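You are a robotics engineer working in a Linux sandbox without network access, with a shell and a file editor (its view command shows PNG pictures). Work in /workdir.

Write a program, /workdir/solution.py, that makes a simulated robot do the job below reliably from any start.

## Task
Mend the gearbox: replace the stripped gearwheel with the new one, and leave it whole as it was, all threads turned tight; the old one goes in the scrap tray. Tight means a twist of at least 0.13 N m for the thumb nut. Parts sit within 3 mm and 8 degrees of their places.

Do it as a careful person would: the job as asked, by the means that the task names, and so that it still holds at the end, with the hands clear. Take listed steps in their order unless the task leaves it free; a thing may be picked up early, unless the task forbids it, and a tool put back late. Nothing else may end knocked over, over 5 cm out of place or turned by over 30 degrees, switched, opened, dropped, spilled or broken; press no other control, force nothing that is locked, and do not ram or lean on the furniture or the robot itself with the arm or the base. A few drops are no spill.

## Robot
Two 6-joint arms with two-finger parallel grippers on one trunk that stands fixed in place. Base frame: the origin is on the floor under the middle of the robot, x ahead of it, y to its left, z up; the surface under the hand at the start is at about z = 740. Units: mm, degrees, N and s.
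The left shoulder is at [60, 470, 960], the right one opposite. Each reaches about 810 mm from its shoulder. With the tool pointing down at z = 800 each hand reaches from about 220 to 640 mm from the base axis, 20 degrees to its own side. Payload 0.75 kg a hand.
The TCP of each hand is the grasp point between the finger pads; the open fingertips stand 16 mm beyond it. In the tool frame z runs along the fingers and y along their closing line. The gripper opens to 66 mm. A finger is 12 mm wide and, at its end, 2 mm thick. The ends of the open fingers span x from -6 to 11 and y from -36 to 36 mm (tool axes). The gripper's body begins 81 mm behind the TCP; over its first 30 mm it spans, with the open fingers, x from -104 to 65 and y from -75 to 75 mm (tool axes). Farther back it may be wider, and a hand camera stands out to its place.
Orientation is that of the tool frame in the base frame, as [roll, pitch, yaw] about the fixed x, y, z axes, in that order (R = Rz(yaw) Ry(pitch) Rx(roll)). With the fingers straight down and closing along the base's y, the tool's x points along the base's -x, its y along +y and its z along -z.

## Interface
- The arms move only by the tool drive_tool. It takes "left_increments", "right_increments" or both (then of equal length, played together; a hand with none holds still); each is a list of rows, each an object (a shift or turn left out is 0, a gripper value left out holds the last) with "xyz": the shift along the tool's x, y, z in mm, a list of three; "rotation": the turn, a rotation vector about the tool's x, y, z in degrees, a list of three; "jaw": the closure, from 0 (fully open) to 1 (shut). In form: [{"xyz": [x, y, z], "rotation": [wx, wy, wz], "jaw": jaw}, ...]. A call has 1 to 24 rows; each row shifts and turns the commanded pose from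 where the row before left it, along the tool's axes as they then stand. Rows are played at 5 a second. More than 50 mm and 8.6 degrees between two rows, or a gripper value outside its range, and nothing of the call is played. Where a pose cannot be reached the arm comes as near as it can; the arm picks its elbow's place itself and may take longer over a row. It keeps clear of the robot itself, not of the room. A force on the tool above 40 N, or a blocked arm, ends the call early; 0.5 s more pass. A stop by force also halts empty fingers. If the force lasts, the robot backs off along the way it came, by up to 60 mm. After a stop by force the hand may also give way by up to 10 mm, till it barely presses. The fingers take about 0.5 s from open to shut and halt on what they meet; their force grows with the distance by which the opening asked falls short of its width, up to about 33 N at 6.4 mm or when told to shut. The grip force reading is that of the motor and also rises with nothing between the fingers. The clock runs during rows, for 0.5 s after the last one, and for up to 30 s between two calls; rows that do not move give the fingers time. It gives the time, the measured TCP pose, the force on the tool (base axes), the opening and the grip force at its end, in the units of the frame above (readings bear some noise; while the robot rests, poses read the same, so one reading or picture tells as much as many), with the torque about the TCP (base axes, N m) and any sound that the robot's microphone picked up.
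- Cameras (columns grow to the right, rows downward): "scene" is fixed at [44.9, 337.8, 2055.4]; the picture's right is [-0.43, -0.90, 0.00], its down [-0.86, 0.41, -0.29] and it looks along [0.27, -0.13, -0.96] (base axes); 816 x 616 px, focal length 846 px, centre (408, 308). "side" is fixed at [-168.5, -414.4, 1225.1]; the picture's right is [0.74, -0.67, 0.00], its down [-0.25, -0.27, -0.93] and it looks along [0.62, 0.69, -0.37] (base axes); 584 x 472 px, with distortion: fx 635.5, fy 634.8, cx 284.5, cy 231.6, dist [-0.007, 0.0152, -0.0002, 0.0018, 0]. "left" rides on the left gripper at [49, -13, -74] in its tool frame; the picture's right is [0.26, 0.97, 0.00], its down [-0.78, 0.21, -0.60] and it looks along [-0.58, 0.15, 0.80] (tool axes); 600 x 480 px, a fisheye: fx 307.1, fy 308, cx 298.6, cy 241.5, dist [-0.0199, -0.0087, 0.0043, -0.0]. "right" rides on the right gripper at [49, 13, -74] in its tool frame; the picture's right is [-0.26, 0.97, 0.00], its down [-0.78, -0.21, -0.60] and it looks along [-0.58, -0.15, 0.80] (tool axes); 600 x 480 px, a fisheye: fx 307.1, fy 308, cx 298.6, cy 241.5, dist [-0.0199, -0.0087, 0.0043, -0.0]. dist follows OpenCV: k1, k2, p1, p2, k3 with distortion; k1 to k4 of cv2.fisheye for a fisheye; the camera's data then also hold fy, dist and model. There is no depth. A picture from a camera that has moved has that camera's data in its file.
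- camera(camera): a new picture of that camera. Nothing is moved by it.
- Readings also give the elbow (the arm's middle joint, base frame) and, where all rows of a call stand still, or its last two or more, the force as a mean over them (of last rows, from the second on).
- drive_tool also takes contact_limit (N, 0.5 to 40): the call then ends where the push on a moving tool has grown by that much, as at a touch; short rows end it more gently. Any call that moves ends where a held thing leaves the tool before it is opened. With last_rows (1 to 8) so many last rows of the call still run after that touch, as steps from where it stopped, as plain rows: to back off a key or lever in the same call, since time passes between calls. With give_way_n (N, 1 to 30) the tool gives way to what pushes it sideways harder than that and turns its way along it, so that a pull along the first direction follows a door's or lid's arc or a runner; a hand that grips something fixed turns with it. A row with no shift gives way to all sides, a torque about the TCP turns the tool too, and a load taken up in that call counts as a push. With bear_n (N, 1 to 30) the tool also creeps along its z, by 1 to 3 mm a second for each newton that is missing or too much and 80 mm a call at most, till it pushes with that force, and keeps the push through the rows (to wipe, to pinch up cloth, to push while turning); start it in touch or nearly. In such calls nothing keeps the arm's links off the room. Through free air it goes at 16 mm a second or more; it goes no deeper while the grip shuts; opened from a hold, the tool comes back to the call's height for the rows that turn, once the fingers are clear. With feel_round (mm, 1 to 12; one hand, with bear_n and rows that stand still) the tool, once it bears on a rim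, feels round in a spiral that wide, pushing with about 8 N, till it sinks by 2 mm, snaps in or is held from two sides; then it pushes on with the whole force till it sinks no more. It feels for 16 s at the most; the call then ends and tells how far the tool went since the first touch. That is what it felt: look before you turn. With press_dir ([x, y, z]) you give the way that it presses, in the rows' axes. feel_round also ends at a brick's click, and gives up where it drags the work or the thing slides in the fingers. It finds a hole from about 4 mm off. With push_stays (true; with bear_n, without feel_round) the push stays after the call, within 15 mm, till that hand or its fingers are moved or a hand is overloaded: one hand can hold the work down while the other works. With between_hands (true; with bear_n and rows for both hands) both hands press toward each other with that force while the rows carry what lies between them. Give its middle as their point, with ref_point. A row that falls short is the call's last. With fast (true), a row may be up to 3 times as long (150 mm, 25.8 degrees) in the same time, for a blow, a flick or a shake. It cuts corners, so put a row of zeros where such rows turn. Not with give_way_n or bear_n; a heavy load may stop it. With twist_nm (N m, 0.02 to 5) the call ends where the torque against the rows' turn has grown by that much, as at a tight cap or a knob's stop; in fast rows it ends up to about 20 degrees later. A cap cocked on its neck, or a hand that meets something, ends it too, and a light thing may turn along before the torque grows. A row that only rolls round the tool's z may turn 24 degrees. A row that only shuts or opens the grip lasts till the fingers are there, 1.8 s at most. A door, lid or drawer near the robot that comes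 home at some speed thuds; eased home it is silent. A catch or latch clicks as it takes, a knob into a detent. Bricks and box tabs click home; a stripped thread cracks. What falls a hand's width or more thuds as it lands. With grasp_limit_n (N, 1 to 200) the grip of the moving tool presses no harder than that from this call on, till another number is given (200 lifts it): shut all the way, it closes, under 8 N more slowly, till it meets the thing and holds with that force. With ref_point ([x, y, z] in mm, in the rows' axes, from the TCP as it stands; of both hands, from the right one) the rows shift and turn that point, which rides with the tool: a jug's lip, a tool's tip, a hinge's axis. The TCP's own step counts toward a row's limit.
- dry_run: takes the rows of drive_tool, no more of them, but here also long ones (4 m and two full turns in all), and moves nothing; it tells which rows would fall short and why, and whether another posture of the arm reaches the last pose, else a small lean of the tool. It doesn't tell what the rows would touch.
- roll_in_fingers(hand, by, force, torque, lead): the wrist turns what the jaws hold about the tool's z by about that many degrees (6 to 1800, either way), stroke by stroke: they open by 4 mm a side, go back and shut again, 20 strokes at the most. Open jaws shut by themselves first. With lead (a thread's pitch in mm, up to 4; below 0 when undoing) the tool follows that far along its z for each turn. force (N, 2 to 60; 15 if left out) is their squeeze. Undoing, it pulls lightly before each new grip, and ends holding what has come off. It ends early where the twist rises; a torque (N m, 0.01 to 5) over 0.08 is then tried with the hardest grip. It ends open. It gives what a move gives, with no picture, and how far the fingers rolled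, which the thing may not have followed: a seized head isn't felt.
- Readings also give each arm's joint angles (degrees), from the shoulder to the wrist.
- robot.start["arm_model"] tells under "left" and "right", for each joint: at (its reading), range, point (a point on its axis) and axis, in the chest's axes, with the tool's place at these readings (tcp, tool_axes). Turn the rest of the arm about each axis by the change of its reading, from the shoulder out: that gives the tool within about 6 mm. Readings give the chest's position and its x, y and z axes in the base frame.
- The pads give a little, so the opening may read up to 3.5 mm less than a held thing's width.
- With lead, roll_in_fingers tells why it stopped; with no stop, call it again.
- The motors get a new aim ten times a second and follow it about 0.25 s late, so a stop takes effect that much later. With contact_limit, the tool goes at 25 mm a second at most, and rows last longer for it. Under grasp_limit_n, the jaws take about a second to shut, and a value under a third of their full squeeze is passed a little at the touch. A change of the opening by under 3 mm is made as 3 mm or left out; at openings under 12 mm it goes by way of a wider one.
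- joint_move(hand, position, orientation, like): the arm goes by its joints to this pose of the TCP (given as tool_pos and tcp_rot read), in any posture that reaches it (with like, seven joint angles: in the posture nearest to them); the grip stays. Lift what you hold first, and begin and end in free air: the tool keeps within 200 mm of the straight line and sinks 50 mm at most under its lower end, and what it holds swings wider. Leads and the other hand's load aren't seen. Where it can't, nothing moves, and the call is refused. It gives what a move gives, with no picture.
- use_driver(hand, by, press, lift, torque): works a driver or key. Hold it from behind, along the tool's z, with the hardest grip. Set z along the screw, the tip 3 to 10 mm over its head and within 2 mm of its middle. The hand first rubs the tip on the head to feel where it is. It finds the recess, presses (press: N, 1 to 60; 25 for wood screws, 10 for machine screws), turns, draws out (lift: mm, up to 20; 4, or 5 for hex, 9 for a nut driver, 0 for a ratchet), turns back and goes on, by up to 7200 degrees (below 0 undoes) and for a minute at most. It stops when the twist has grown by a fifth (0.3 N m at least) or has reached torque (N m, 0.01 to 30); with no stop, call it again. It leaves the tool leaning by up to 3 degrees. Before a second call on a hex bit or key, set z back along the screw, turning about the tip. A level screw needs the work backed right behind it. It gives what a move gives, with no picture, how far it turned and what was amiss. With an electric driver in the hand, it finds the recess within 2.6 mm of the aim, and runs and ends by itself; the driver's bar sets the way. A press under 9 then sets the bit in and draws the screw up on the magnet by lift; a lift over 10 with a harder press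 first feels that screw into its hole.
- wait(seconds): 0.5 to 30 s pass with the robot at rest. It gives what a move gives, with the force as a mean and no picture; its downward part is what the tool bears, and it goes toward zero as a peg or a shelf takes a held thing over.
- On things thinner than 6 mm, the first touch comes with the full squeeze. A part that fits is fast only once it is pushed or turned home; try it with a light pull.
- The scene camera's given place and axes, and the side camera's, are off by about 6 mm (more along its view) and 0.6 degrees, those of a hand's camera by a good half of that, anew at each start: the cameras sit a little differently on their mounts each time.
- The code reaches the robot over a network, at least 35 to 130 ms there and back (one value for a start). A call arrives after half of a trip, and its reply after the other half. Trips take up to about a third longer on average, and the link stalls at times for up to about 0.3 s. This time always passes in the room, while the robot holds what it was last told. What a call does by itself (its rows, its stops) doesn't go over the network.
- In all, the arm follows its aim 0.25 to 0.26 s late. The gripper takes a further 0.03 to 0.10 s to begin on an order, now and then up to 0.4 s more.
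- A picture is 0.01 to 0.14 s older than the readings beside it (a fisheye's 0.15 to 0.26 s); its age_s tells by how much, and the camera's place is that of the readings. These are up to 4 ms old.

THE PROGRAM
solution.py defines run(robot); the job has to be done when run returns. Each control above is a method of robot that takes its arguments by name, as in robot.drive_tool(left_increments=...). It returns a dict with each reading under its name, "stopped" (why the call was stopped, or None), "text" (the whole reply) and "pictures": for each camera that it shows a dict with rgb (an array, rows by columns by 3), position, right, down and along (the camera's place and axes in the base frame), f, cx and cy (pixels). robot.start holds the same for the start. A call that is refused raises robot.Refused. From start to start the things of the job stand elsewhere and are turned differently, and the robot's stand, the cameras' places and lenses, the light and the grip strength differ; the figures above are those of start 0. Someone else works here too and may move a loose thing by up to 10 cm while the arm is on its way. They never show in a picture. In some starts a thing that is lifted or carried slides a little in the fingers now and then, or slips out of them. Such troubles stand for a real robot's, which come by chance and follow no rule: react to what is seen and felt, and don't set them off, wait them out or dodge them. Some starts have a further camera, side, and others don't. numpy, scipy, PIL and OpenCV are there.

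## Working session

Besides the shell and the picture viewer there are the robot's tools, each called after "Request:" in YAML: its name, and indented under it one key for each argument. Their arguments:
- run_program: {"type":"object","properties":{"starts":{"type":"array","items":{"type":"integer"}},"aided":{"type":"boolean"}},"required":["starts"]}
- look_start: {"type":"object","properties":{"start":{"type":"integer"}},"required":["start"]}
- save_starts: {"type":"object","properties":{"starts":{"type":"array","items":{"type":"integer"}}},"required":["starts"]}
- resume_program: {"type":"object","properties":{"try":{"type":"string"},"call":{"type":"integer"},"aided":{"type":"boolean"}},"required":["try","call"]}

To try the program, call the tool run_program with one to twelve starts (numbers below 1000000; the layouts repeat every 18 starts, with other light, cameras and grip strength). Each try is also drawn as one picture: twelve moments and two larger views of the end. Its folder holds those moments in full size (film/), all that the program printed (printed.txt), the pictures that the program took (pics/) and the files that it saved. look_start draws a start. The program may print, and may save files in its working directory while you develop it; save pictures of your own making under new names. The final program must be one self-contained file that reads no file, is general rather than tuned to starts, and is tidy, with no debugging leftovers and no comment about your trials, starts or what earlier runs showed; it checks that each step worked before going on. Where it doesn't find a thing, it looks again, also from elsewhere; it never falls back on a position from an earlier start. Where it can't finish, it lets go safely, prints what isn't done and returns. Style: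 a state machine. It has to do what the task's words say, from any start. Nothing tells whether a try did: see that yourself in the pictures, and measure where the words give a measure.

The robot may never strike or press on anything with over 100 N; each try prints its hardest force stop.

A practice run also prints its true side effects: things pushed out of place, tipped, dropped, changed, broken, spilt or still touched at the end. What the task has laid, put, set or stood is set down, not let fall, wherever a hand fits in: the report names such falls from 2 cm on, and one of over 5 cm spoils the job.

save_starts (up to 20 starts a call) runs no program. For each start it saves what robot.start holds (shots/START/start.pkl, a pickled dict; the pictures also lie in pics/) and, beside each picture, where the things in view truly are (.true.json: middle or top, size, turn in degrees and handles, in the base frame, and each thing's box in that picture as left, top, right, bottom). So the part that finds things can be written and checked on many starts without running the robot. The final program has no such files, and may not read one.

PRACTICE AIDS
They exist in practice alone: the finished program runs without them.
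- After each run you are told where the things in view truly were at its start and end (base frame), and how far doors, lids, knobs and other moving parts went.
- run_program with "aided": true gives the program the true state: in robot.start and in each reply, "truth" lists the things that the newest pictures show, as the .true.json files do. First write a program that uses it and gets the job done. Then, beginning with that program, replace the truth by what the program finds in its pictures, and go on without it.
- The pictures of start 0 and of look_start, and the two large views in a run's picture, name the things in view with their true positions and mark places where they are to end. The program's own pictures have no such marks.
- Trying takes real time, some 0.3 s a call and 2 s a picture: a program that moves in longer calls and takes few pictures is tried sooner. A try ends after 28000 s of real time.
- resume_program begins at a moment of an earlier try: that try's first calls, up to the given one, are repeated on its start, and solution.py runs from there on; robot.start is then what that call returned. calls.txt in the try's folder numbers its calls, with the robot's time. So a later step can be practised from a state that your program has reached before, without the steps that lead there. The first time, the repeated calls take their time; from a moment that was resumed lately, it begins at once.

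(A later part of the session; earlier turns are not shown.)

View /workdir/runs/077_start222/film.png

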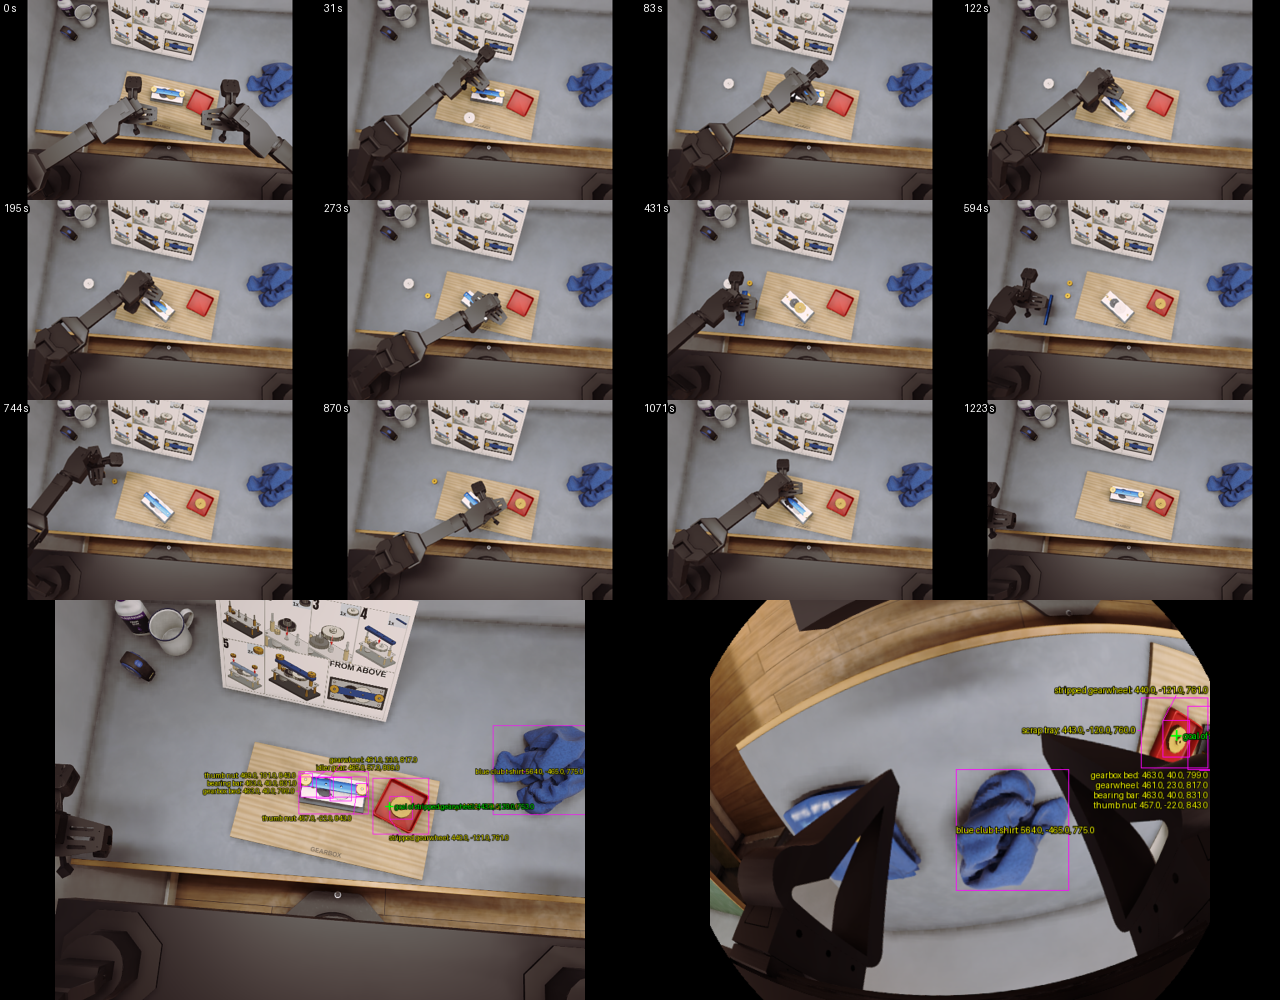

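View /workdir/runs/077_start212/film.png

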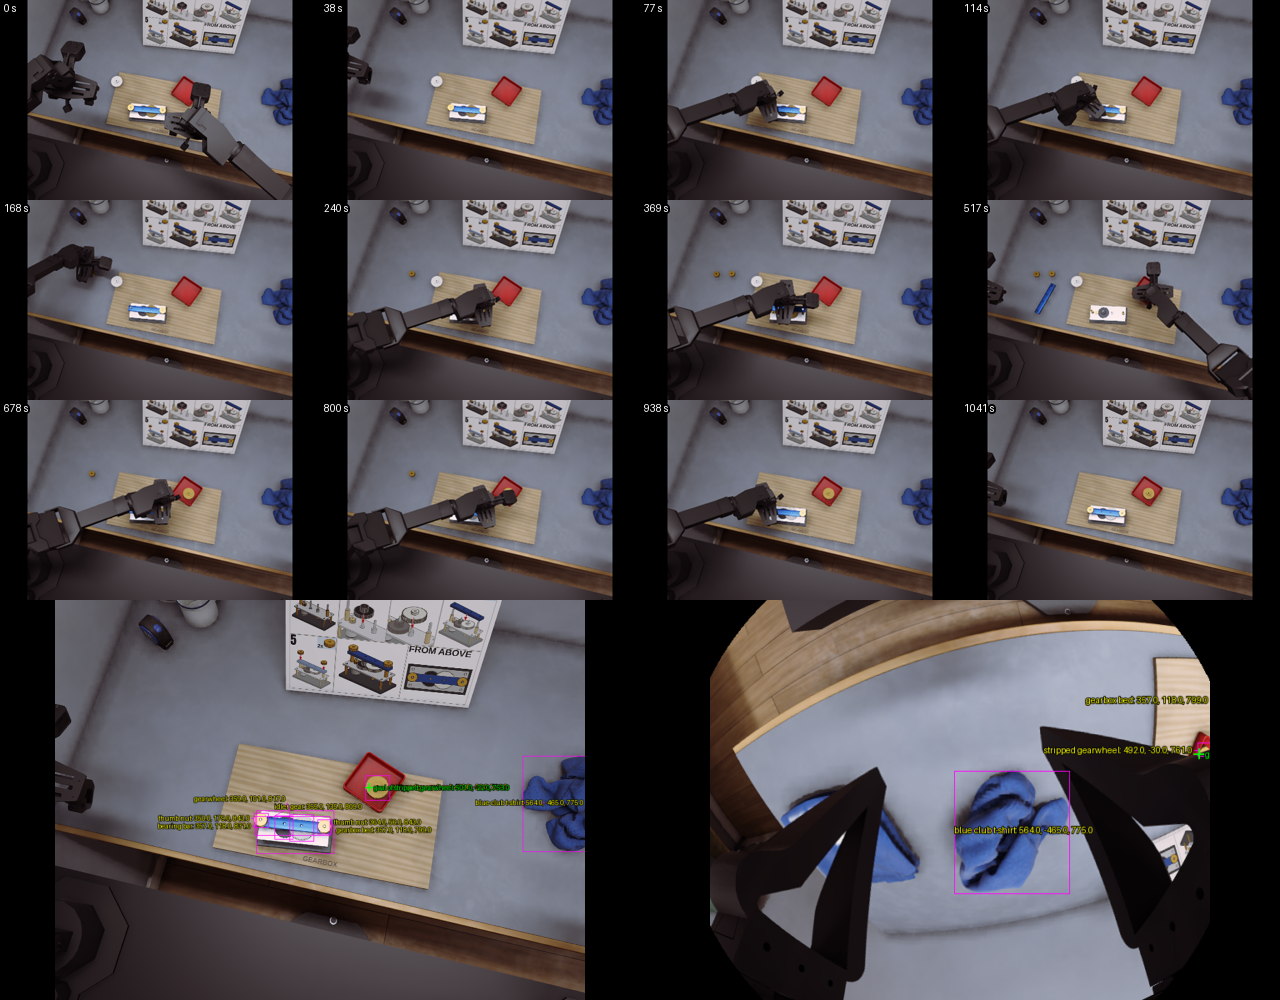

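```bash
cd /workdir; sed -n 1,520p solution.py
```

```text
"""Mends the gearbox: nuts and bearing bar off, stripped gearwheel to the scrap tray, new one on, bar on, nuts tight.

The hand cameras measure everything relative to the fingers by fitting the parts' outlines to the pictures.
`Job` is the state machine; `Cell` knows what is where and handles parts; `Arm` steers one soft, sticky arm.
"""
import itertools
from collections import Counter
from contextlib import suppress
from dataclasses import dataclass, replace
from enum import Enum

import cv2
import numpy as np
from scipy.spatial.transform import Rotation

# ------------------------------------------------------------------ geometry


def frame(R=None, p=(0, 0, 0)):
    M = np.eye(4)
    if R is not None:
        M[:3, :3] = R
    M[:3, 3] = p
    return M


def turn(v):
    """Rotation matrix of a rotation vector in degrees."""
    return cv2.Rodrigues(np.radians(np.asarray(v, float)))[0]


def turn_of(R):
    return Rotation.from_matrix(R).as_rotvec(degrees=True)


def rot_z(angle):
    return turn((0, 0, angle))


def shift(x=0.0, y=0.0, z=0.0):
    return frame(p=(x, y, z))


def twist(x):
    return frame(turn(x[3:]), x[:3])


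def inv(M):
    return frame(M[:3, :3].T, -M[:3, :3].T @ M[:3, 3])


def apply(M, P):
    return np.asarray(P, float) @ M[:3, :3].T + M[:3, 3]


def gap(A, B):
    """Shift and turn, in base axes, that lead from pose A to pose B."""
    return np.r_[B[:3, 3] - A[:3, 3], turn_of(B[:3, :3] @ A[:3, :3].T)]


def moved(M, d):
    return frame(turn(d[3:]) @ M[:3, :3], M[:3, 3] + d[:3])


def raised(M, height):
    return shift(z=height) @ M


def norm(v):
    return float(np.linalg.norm(v))


def unit(v):
    return np.asarray(v, float) / max(norm(v), 1e-9)


def wrap(angle, period=360.0):
    return (angle + period / 2) % period - period / 2


def heading(v):
    return float(np.degrees(np.arctan2(v[1], v[0])))


def tilt_of(M):
    """The angle of a frame's z from straight up."""
    return float(np.degrees(np.arccos(np.clip(M[2, 2], -1, 1))))


def lean_of(M):
    """The angle of a frame's z from straight down."""
    return 180 - tilt_of(M)


def pointing_down(yaw):
    """Fingers straight down; at yaw 0 they close along y and the camera is on the robot's side."""
    return rot_z(yaw) @ np.diag([-1.0, 1.0, -1.0])


def yaw_of(tool):
    return heading(tool[:3, 1]) - 90


def turned_like(M, other):
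    """The pose of a thing that looks the same from both ends, with its x toward that of another pose."""
    return M @ frame(rot_z(180 * (M[:3, 0] @ other[:3, 0] < 0)))


def levelled(M, height=None):
    return frame(rot_z(heading(M[:3, 0])), (M[0, 3], M[1, 3], M[2, 3] if height is None else height))


# ------------------------------------------------------------------ pictures


class Picture:
    """One camera image with its lens model; `pose` is the camera in the frame of the caller."""

    def __init__(self, data):
        self.rgb = np.ascontiguousarray(data["rgb"])
        self.height, self.width = self.rgb.shape[:2]
        self.focal = np.array([data["f"], data.get("fy", data["f"])], float)
        self.centre = np.array([data["cx"], data["cy"]], float)
        self.fisheye = data.get("model") == "fisheye"
        self.dist = np.asarray(data["dist"], float) if "dist" in data else np.zeros(5)
        u, _, v = np.linalg.svd(np.stack([data["right"], data["down"], data["along"]], 1))
        self.pose = frame(u @ v, data["position"])
        self.soft = cv2.GaussianBlur(np.sqrt(self.rgb.astype(np.float32) / 255), (0, 0), 0.7)
        self.blocked = np.zeros((self.height, self.width), bool)
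        if self.fisheye:
            rows, cols = np.mgrid[:self.height, :self.width]
            self.blocked = np.hypot(cols - self.centre[0], rows - self.centre[1]) > 1.03 * self.focal[0]
        self._edge_maps = None

    def pixels(self, X):
        """Pixels of points given in the camera's frame."""
        k = self.dist
        if self.fisheye:
            r = np.hypot(X[..., 0], X[..., 1]) + 1e-9
            t = np.arctan2(r, X[..., 2])
            t2 = np.minimum(t * t, 2.5)
            xy = X[..., :2] * (t * (1 + t2 * (k[0] + t2 * (k[1] + t2 * (k[2] + t2 * k[3])))) / r)[..., None]
        else:
            z = np.maximum(X[..., 2], 1.0)
            x, y = X[..., 0] / z, X[..., 1] / z
            r2 = np.minimum(x * x + y * y, 1.0)
            s = 1 + r2 * (k[0] + r2 * (k[1] + r2 * k[4]))
            xy = np.stack([x * s + 2 * k[2] * x * y + k[3] * (r2 + 2 * x * x),
                           y * s + k[2] * (r2 + 2 * y * y) + 2 * k[3] * x * y], -1)
        return xy * self.focal + self.centre

    def project(self, P):
        return self.pixels(apply(inv(self.pose), P))

    def inside(self, u, margin=3):
        return (u[..., 0] > margin) & (u[..., 0] < self.width - 1 - margin) \
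            & (u[..., 1] > margin) & (u[..., 1] < self.height - 1 - margin)

    def shows(self, u):
        ok = self.inside(u)
        ok[ok] = ~self.blocked[u[ok][:, 1].astype(int), u[ok][:, 0].astype(int)]
        return ok

    def edge_maps(self):
        """Softened edge strength for eight directions of the edge's normal."""
        if self._edge_maps is None:
            gx, gy = cv2.Sobel(self.soft, cv2.CV_32F, 1, 0) / 8, cv2.Sobel(self.soft, cv2.CV_32F, 0, 1) / 8
            maps = []
            for a in np.arange(8) * np.pi / 8:
                g = np.linalg.norm(gx * float(np.cos(a)) + gy * float(np.sin(a)), axis=2)
                g = cv2.GaussianBlur(cv2.dilate(np.minimum(g / 0.06, 1), np.ones((3, 3))), (0, 0), 1.2)
                g[self.blocked] = 0.25
                maps.append(g)
            self._edge_maps = np.array(maps)
        return self._edge_maps


def edge_strengths(image, centres, normal, tooth):
    """The contrast across an edge at rows of places. For a toothed edge, `tooth` is its pitch in pixels.

    Coarse teeth are found by the ripple that they make along the edge, which is strongest on the pitch circle.
    """
    def sample(rows, along, across):
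        shifts = (normal[rows, ::-1] * (1, -1) * along + normal[rows] * across) * np.maximum(tooth[rows, None], 3)
        q = (centres[rows] + shifts[:, None]).astype(np.float32)
        colours = cv2.remap(image, q[..., 0], q[..., 1], cv2.INTER_LINEAR, borderMode=cv2.BORDER_REPLICATE)
        return colours.reshape(*q.shape[:2], -1)

    g = np.zeros(centres.shape[:2])
    for rows, across, gain in ((tooth <= 3, 0.167, 0.2), ((tooth > 3) & (tooth <= 7), 0.38, 0.1)):
        if rows.any():
            contrast = sum(sample(rows, t, across) - sample(rows, t, -across) for t in np.arange(-2, 3) / 5)
            g[rows] = gain * np.linalg.norm(contrast, axis=2)
    rows = tooth > 7
    if rows.any():
        ripple = sum(sample(rows, t, across) * np.exp(2j * np.pi * t)
                     for t in np.arange(-3.5, 4) / 8 for across in (-0.2, 0, 0.2))
        g[rows] = 0.15 * np.linalg.norm(ripple, axis=2)
    return g


def nearest_edges(image, u, normal, reach, tooth=0.0):
    """Distance along each normal to the likeliest edge, and that edge's strength."""
    steps = np.arange(-reach - 0.5, reach + 0.51, 0.5)
    g = edge_strengths(image, u[:, None] + steps[None, :, None] * normal[:, None], normal, tooth + np.zeros(len(u)))
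    peak = (g[:, 1:-1] >= g[:, 2:]) & (g[:, 1:-1] > g[:, :-2])
    merit = np.where(peak, np.sqrt(g[:, 1:-1]) * np.exp(-0.5 * (steps[1:-1] / (0.7 * reach)) ** 2), 0)
    k, i = merit.argmax(1) + 1, np.arange(len(u))
    a, b, c = g[i, k - 1], g[i, k], g[i, k + 1]
    found = merit.max(1) > 0
    distance = steps[k] + 0.25 * (a - c) / np.minimum(a - 2 * b + c, -1e-9)
    return np.where(found, distance, 0), np.where(found, b, 0)


# ------------------------------------------------------------------ solids and their outlines


def line_points(a, b, weight, count):
    """Rows of point, tangent, weight and tooth pitch along a straight edge."""
    t = (np.arange(count) + 0.5) / count
    return np.c_[a + t[:, None] * (b - a), np.tile([*unit(b - a), weight, 0], (count, 1))]


class Solid:
    """An upright box (half = two half sides) or cylinder (half = radius).

    Four weights tell how well its edges show: the near face's outline, that face's crease toward the eye, the far
    face's outline and the upright outline. With all of them 0 it only hides things. One without thickness is
    a mark on a face, and shows from above or, with `under`, from below.
    """

    def __init__(self, x, y, z0, z1, half, weights=(1.0, 0.5, 1.0, 1.0), tooth=0.0, under=False):
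        self.at = np.array([x, y, 0.0])
        self.z0, self.z1, self.half, self.weights, self.under = z0, z1, half, weights, under
        self.round = np.isscalar(half)
        if self.round:
            a = np.linspace(0, 2 * np.pi, int(np.clip(4 * half, 12, 56)), endpoint=False)
            self.rim = np.c_[half * np.cos(a), half * np.sin(a), 0 * a, -np.sin(a), np.cos(a), 0 * a, 0 * a, 0 * a + tooth]
        else:
            corners = np.array([(1, 1, 0), (-1, 1, 0), (-1, -1, 0), (1, -1, 0)]) * (*half, 0)
            self.rim = np.vstack([line_points(a, b, 1.0, int(np.clip(norm(b - a) / 2, 6, 36)))
                                  for a, b in zip(corners, np.roll(corners, -1, 0))])
        self.rim[:, :3] += self.at

    def outline(self, eye):
        """Rows of point, tangent and weight of the edges that face the eye."""
        face, crease, far_face, upright = self.weights
        thick, from_below = self.z1 > self.z0, eye[2] < (self.z0 + self.z1) / 2
        if not thick and from_below != self.under:
            return self.rim[:0]
        facing = np.cross(eye - self.rim[:, :3], self.rim[:, 3:6])[:, 2] > 0
        near, far = self.rim.copy(), self.rim[facing]
        near[:, 2], far[:, 2] = (self.z0, self.z1) if from_below else (self.z1, self.z0)
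        near[:, 6], far[:, 6] = np.where(facing & thick, crease, face), far_face * thick
        parts = [near, far]
        e = (eye - self.at)[:2]
        if self.round:
            turns = np.arctan2(e[1], e[0]) + np.array([1, -1]) * np.arccos(min(1.0, self.half / max(norm(e), 1e-6)))
            feet = self.half * np.c_[np.cos(turns), np.sin(turns)] if facing.any() else []
        else:
            feet = [c for c in np.array([(1, 1), (-1, 1), (-1, -1), (1, -1)]) * self.half
                    if ((e - c) * c > 0).sum() == 1]
        for x, y in feet if self.z1 - self.z0 > 4 else []:
            parts.append(line_points(self.at + (x, y, self.z0), self.at + (x, y, self.z1), upright,
                                     int((self.z1 - self.z0) / 2)))
        rows = np.vstack(parts)
        return rows[rows[:, 6] > 0]

    def distance(self, P):
        """How far points lie beside or above it."""
        d = P[:, :2] - self.at[:2]
        beside = np.linalg.norm(d, axis=1) - self.half if self.round else (np.abs(d) - self.half).max(1)
        return np.maximum(beside, P[:, 2] - self.z1)

    def hides(self, eye, P, skin=0.4):
        if self.z1 - self.z0 <= 2 * skin:
            return np.zeros(len(P), bool)
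        D = P - eye
        D = np.where(np.abs(D) < 1e-9, 1e-9, D)
        e = eye - self.at
        a, b = (self.z0 + skin - e[2]) / D[:, 2], (self.z1 - skin - e[2]) / D[:, 2]
        enter, leave = np.minimum(a, b), np.maximum(a, b)
        if self.round:
            aa, bb = (D[:, :2] ** 2).sum(1), D[:, :2] @ e[:2]
            root = bb * bb - aa * (e[:2] @ e[:2] - (self.half - skin) ** 2)
            span = np.sqrt(np.maximum(root, 0))
            enter = np.maximum(enter, (-bb - span) / aa)
            leave = np.where(root > 0, np.minimum(leave, (-bb + span) / aa), -1)
        else:
            for i in (0, 1):
                a, b = (skin - self.half[i] - e[i]) / D[:, i], (self.half[i] - skin - e[i]) / D[:, i]
                enter, leave = np.maximum(enter, np.minimum(a, b)), np.minimum(leave, np.maximum(a, b))
        return (enter < leave) & (enter < 1) & (leave > 0)


def seen_outline(picture, solids, pose, others=()):
    """The outline points of a body that neither it nor the other (solids, pose) bodies hide."""
    eye = (inv(pose) @ picture.pose)[:3, 3]
    rows = np.vstack([solid.outline(eye) for solid in solids])
    keep = np.ones(len(rows), bool)
    for body, place, skin in [(solids, pose, 0.4)] + [(s, p, -1.0) for s, p in others]:
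        there = inv(place) @ pose
        P, e = apply(there, rows[:, :3]), apply(there, eye)
        for solid in body:
            keep &= ~solid.hides(e, P, skin)
    return rows[keep]


def outline_pixels(picture, rows, pose):
    M = inv(picture.pose) @ pose
    u = picture.pixels(apply(M, rows[:, :3]))
    t = picture.pixels(apply(M, rows[:, :3] + 0.2 * rows[:, 3:6])) - u
    length = np.linalg.norm(t, axis=1) + 1e-12
    return u, t[:, ::-1] * (1, -1) / length[:, None], rows[:, 7] * length / 0.2


def edge_jacobian(picture, rows, pose, u, normal):
    M = inv(picture.pose) @ pose
    return np.stack([((picture.pixels(apply(M @ twist(e * 0.01), rows[:, :3])) - u) * normal).sum(1) / 0.01
                     for e in np.eye(6)], 1)


def refine(picture, solids, pose, prior, spread, others=(), reaches=(7, 5, 3.5, 2.5, 2, 2)):
    """Pulls a body's outline onto the picture's edges. Gives its pose and the share that matches.

    `spread` (mm and degrees, in the body's axes) tells how far it may plausibly lie from `prior`.
    """
    hold = np.diag(1 / np.asarray(spread, float) ** 2)
    score = 0.0
    for reach in reaches:
        rows = seen_outline(picture, solids, pose, others)
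        u, normal, tooth = outline_pixels(picture, rows, pose)
        ok = picture.shows(u)
        if ok.sum() < 12:
            return pose, 0.0
        rows, u, normal = rows[ok], u[ok], normal[ok]
        distance, strength = nearest_edges(picture.soft, u, normal, reach, tooth[ok])
        trust = rows[:, 6] * np.clip(strength / 0.04, 0, 1)
        J = edge_jacobian(picture, rows, pose, u, normal)
        back = inv(pose) @ prior
        back = np.r_[back[:3, 3], turn_of(back[:3, :3])]
        x = np.zeros(6)
        for _ in range(6):
            w = trust / (1 + ((distance - J @ x) / (0.25 * reach)) ** 2)
            x = np.linalg.solve(J.T @ (w[:, None] * J) + hold, J.T @ (w * distance) + hold @ back)
        pose = pose @ twist(x)
        score = (trust * np.exp(-0.5 * ((distance - J @ x) / 0.8) ** 2)).sum() / (rows[:, 6].sum() + 3)
    return pose, float(score)


def slide(picture, solids, pose, radius, others=()):
    """Shifts a body across the view, by up to `radius` pixels, to where its outline meets most edges."""
    rows = seen_outline(picture, solids, pose, others)
    u, normal, _ = outline_pixels(picture, rows, pose)
    ok = picture.inside(u)
    if ok.sum() < 12:
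        return 0.0, pose
    rows, u, normal = rows[ok], u[ok], normal[ok]
    maps = np.pad(picture.edge_maps(), ((0, 0), (radius, radius), (radius, radius)), constant_values=0.25)
    bins = np.round(np.arctan2(normal[:, 1], normal[:, 0]) / np.pi * 8).astype(int) % 8
    votes = np.zeros((2 * radius + 1, 2 * radius + 1), np.float32)
    for (x, y), k, w in zip(np.round(u).astype(int), bins, rows[:, 6]):
        votes += w * maps[k, y:y + 2 * radius + 1, x:x + 2 * radius + 1]
    row, col = np.unravel_index(votes.argmax(), votes.shape)
    X = apply(inv(picture.pose) @ pose, rows[:, :3])
    J = np.stack([(picture.pixels(X @ turn(e * 0.01).T) - u).ravel() / 0.01 for e in np.eye(3)], 1)
    swing = np.linalg.lstsq(J, np.tile((col - radius, row - radius), len(u)), rcond=None)[0]
    return votes.max() / rows[:, 6].sum(), picture.pose @ frame(turn(swing)) @ inv(picture.pose) @ pose


def best_fit(fits):
    return max(fits, key=lambda fit: fit[1])


def locate(picture, solids, guess, spread, others=(), radius=0, yaws=(0,), heights=(0,), tries=3):
    """Best fit near a guess; with a radius, a coarse search comes first."""
    starts = []
    if radius:
        starts = [slide(picture, solids, guess @ frame(rot_z(yaw), (0, 0, dz)), radius, others)
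                  for yaw in yaws for dz in heights]
        starts = [pose for _, pose in sorted(starts, key=lambda s: -s[0])[:tries]]
    return best_fit(refine(picture, solids, start, guess, spread, others) for start in [guess] + starts)


# ------------------------------------------------------------------ fingers

# Silhouette edges of a finger in tool axes, y counted outward from its gripping face:
# the tip, the edge away from the camera and the outer ridge.
FINGER_EDGES = np.array([[(6.3, 0.3, 16.4), (-1.2, 0.3, 16.0)],
                         [(-2.8, 0.5, 13.9), (-20.8, 5.3, -35.9)],
                         [(8.0, 2.6, 14.0), (16.0, 19.3, -24.7)]])
FINGER_SHAPE = np.array([(-30, 8, -62), (-2.1, 0.2, 16), (7.6, 1.2, 16.4), (16, 19, -24), (21, 26, -36),
                         (18, 46, -50), (0, 70, -75), (-30, 40, -70)], float)


def on_finger(points, side, opening):
    return np.asarray(points, float) * (1, side, 1) + (0, side * opening / 2, 0)


def finger_outline(opening):
    return np.vstack([line_points(*on_finger(edge, side, opening), 1.0, count)
                      for side in (-1, 1) for edge, count in zip(FINGER_EDGES, (10, 22, 20))])


def mask_fingers(picture, mount, opening):
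    mask = np.zeros((picture.height, picture.width), np.uint8)
    for side in (-1, 1):
        corners = on_finger(FINGER_SHAPE, side, opening)
        border = np.vstack([np.linspace(a, b, 8) for a, b in zip(corners, np.roll(corners, -1, 0))])
        cv2.fillPoly(mask, [np.round(picture.pixels(apply(inv(mount), border))).astype(np.int32)], 1)
    picture.blocked = picture.blocked | (cv2.dilate(mask, np.ones((7, 7))) > 0)


def fit_mount(views, mount):
    """The hand camera's true place on its gripper, from (picture, opening) views of the fingers."""
    shades = [np.minimum(picture.soft.max(2), 0.6) for picture, _ in views]
    outlines = [finger_outline(opening) for _, opening in views]
    grid = np.stack(np.meshgrid(*[np.arange(-10, 10.1, 1.0)] * 3), -1).reshape(-1, 1, 3)
    votes = 0
    for (picture, _), shade, rows in zip(views, shades, outlines):
        strength = np.hypot(cv2.Sobel(shade, cv2.CV_32F, 1, 0), cv2.Sobel(shade, cv2.CV_32F, 0, 1))
        strength = cv2.GaussianBlur(np.minimum(strength, 0.4), (0, 0), 1.5)
        u = picture.pixels(apply(inv(mount), rows[::2, :3] - grid)).astype(np.float32)
        votes = votes + cv2.remap(strength, u[..., 0], u[..., 1], cv2.INTER_LINEAR).sum(1)
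    x = np.r_[grid[votes.argmax(), 0], 0, 0, 0]
    hold = np.diag(1 / np.array([3, 3, 3, 0.25, 0.25, 0.25]) ** 2)
    for reach in (4, 3, 2, 2):
        Js, ds, ws = [], [], []
        for (picture, _), shade, rows in zip(views, shades, outlines):
            picture.pose = moved(mount, x)
            u, normal, _ = outline_pixels(picture, rows, np.eye(4))
            distance, strength = nearest_edges(shade, u, normal, reach)
            Js.append(np.stack([((picture.pixels(apply(inv(moved(mount, x + e * 0.01)), rows[:, :3])) - u)
                                 * normal).sum(1) / 0.01 for e in np.eye(6)], 1))
            ds.append(distance)
            ws.append(np.clip(strength / 0.05, 0, 1))
        J, distance, trust = np.vstack(Js), np.concatenate(ds), np.concatenate(ws)
        step = np.zeros(6)
        for _ in range(5):
            w = trust / (1 + ((distance - J @ step) / (0.25 * reach)) ** 2)
            step = np.linalg.solve(J.T @ (w[:, None] * J) + hold, J.T @ (w * distance) - hold @ x)
        x = x + step
    return moved(mount, x), float(np.mean(trust * (np.abs(distance - J @ step) < 1)))


# ------------------------------------------------------------------ arms

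JOINTS = [0, 1, 3, 4, 5, 6]
ROLL_RANGE = 174.0
ROLL_RUN_UP = 1.5  # the roll sticks too hard for smaller steps, so it backs off first
FULL_OPENING = 66.0
EASY_SPAN = 575.0  # from shoulder to wrist; an arm that is stretched farther steers badly
# Degrees by which a joint's command must lead it before it moves down (first row) or up (second row).
BREAKAWAY = np.array([[-0.11, -1.85, -0.8, -0.17, -0.17, -0.15],
                      [0.11, -0.35, -0.25, 0.17, 0.17, 0.15]])
LANDING_SCATTER = np.array([0.07, 0.17, 0.17, 0.1, 0.14, 0.1])
ROLL_FRICTION = 0.05  # N m
OFFSET_SPREAD = np.array([0.3, 0.5, 0.5, 2.0, 2.0, 0.1])
TOLERANCE = np.array([0.6, 0.6, 1.4, 0.8, 0.8])


class Trouble(Exception):
    """A step has not worked. `go_back` names an earlier one that has to be done again."""

    def __init__(self, message, go_back=None):
        super().__init__(message)
        self.go_back = go_back


def row_step(row):
    return frame(turn(row.get("rotation", (0, 0, 0))), row.get("xyz", (0, 0, 0)))


def rows_through(aim, poses):
    """The fewest rows of drive_tool that lead from an aim through some poses, rounded as the robot rounds them."""
    rows = []
    for pose in poses:
        start, d = aim, gap(aim, pose)
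        count = int(max(norm(d[:3]) / 48, norm(d[3:]) / 8.4)) + 1
        for k in range(1, count + 1):
            step = inv(aim) @ moved(start, d * k / count)
            rows.append({"xyz": step[:3, 3].round(1).tolist(), "rotation": turn_of(step[:3, :3]).round(2).tolist()})
            aim = aim @ row_step(rows[-1])
    return rows


def jaw_for(opening):
    return float(np.clip(1 - opening / FULL_OPENING, 0, 1))


def designed_mount(side):
    """The hand camera in its tool's frame."""
    mirror = 1 if side == "left" else -1
    along, right = unit((-0.5765, 0.153 * mirror, 0.8025)), np.array((0.2565 * mirror, 0.9665, 0))
    right = unit(right - along * (right @ along))
    return frame(np.stack([right, np.cross(along, right), along], 1), (48.3, -12.85 * mirror, -74.05))


class Arm:
    """One arm. Its joints are soft and stick, so it is steered joint by joint around their friction."""

    def __init__(self, robot, side):
        self.robot, self.side = robot, side
        model = robot.start["arm_model"][side]
        chest = np.array(robot.start["chest position"], float)
        self.zero = np.array(model["at"], float)[JOINTS]
        self.points = np.array(model["point"], float)[JOINTS] + chest
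        self.axes = np.array([unit(a) for a in np.array(model["axis"], float)[JOINTS]])
        self.tool = frame(Rotation.from_matrix(np.array(model["tool_axes"]).T).as_matrix(), chest + model["tcp"])
        self.shoulder = self.points[1]
        self.hand_length = (self.tool[:3, 3] - self.points[4]) @ self.tool[:3, 2]
        self.clockwise = np.sign(self.axes[5] @ self.tool[:3, 2])
        self.mount = designed_mount(side)
        self.breakaway = BREAKAWAY.copy()
        self.offsets = np.zeros(6)
        self.roll_known = False
        self.roll_samples = [(2.0, 0.28)]
        self.load = None
        self.take(robot.start)
        self.aim = self.read
```

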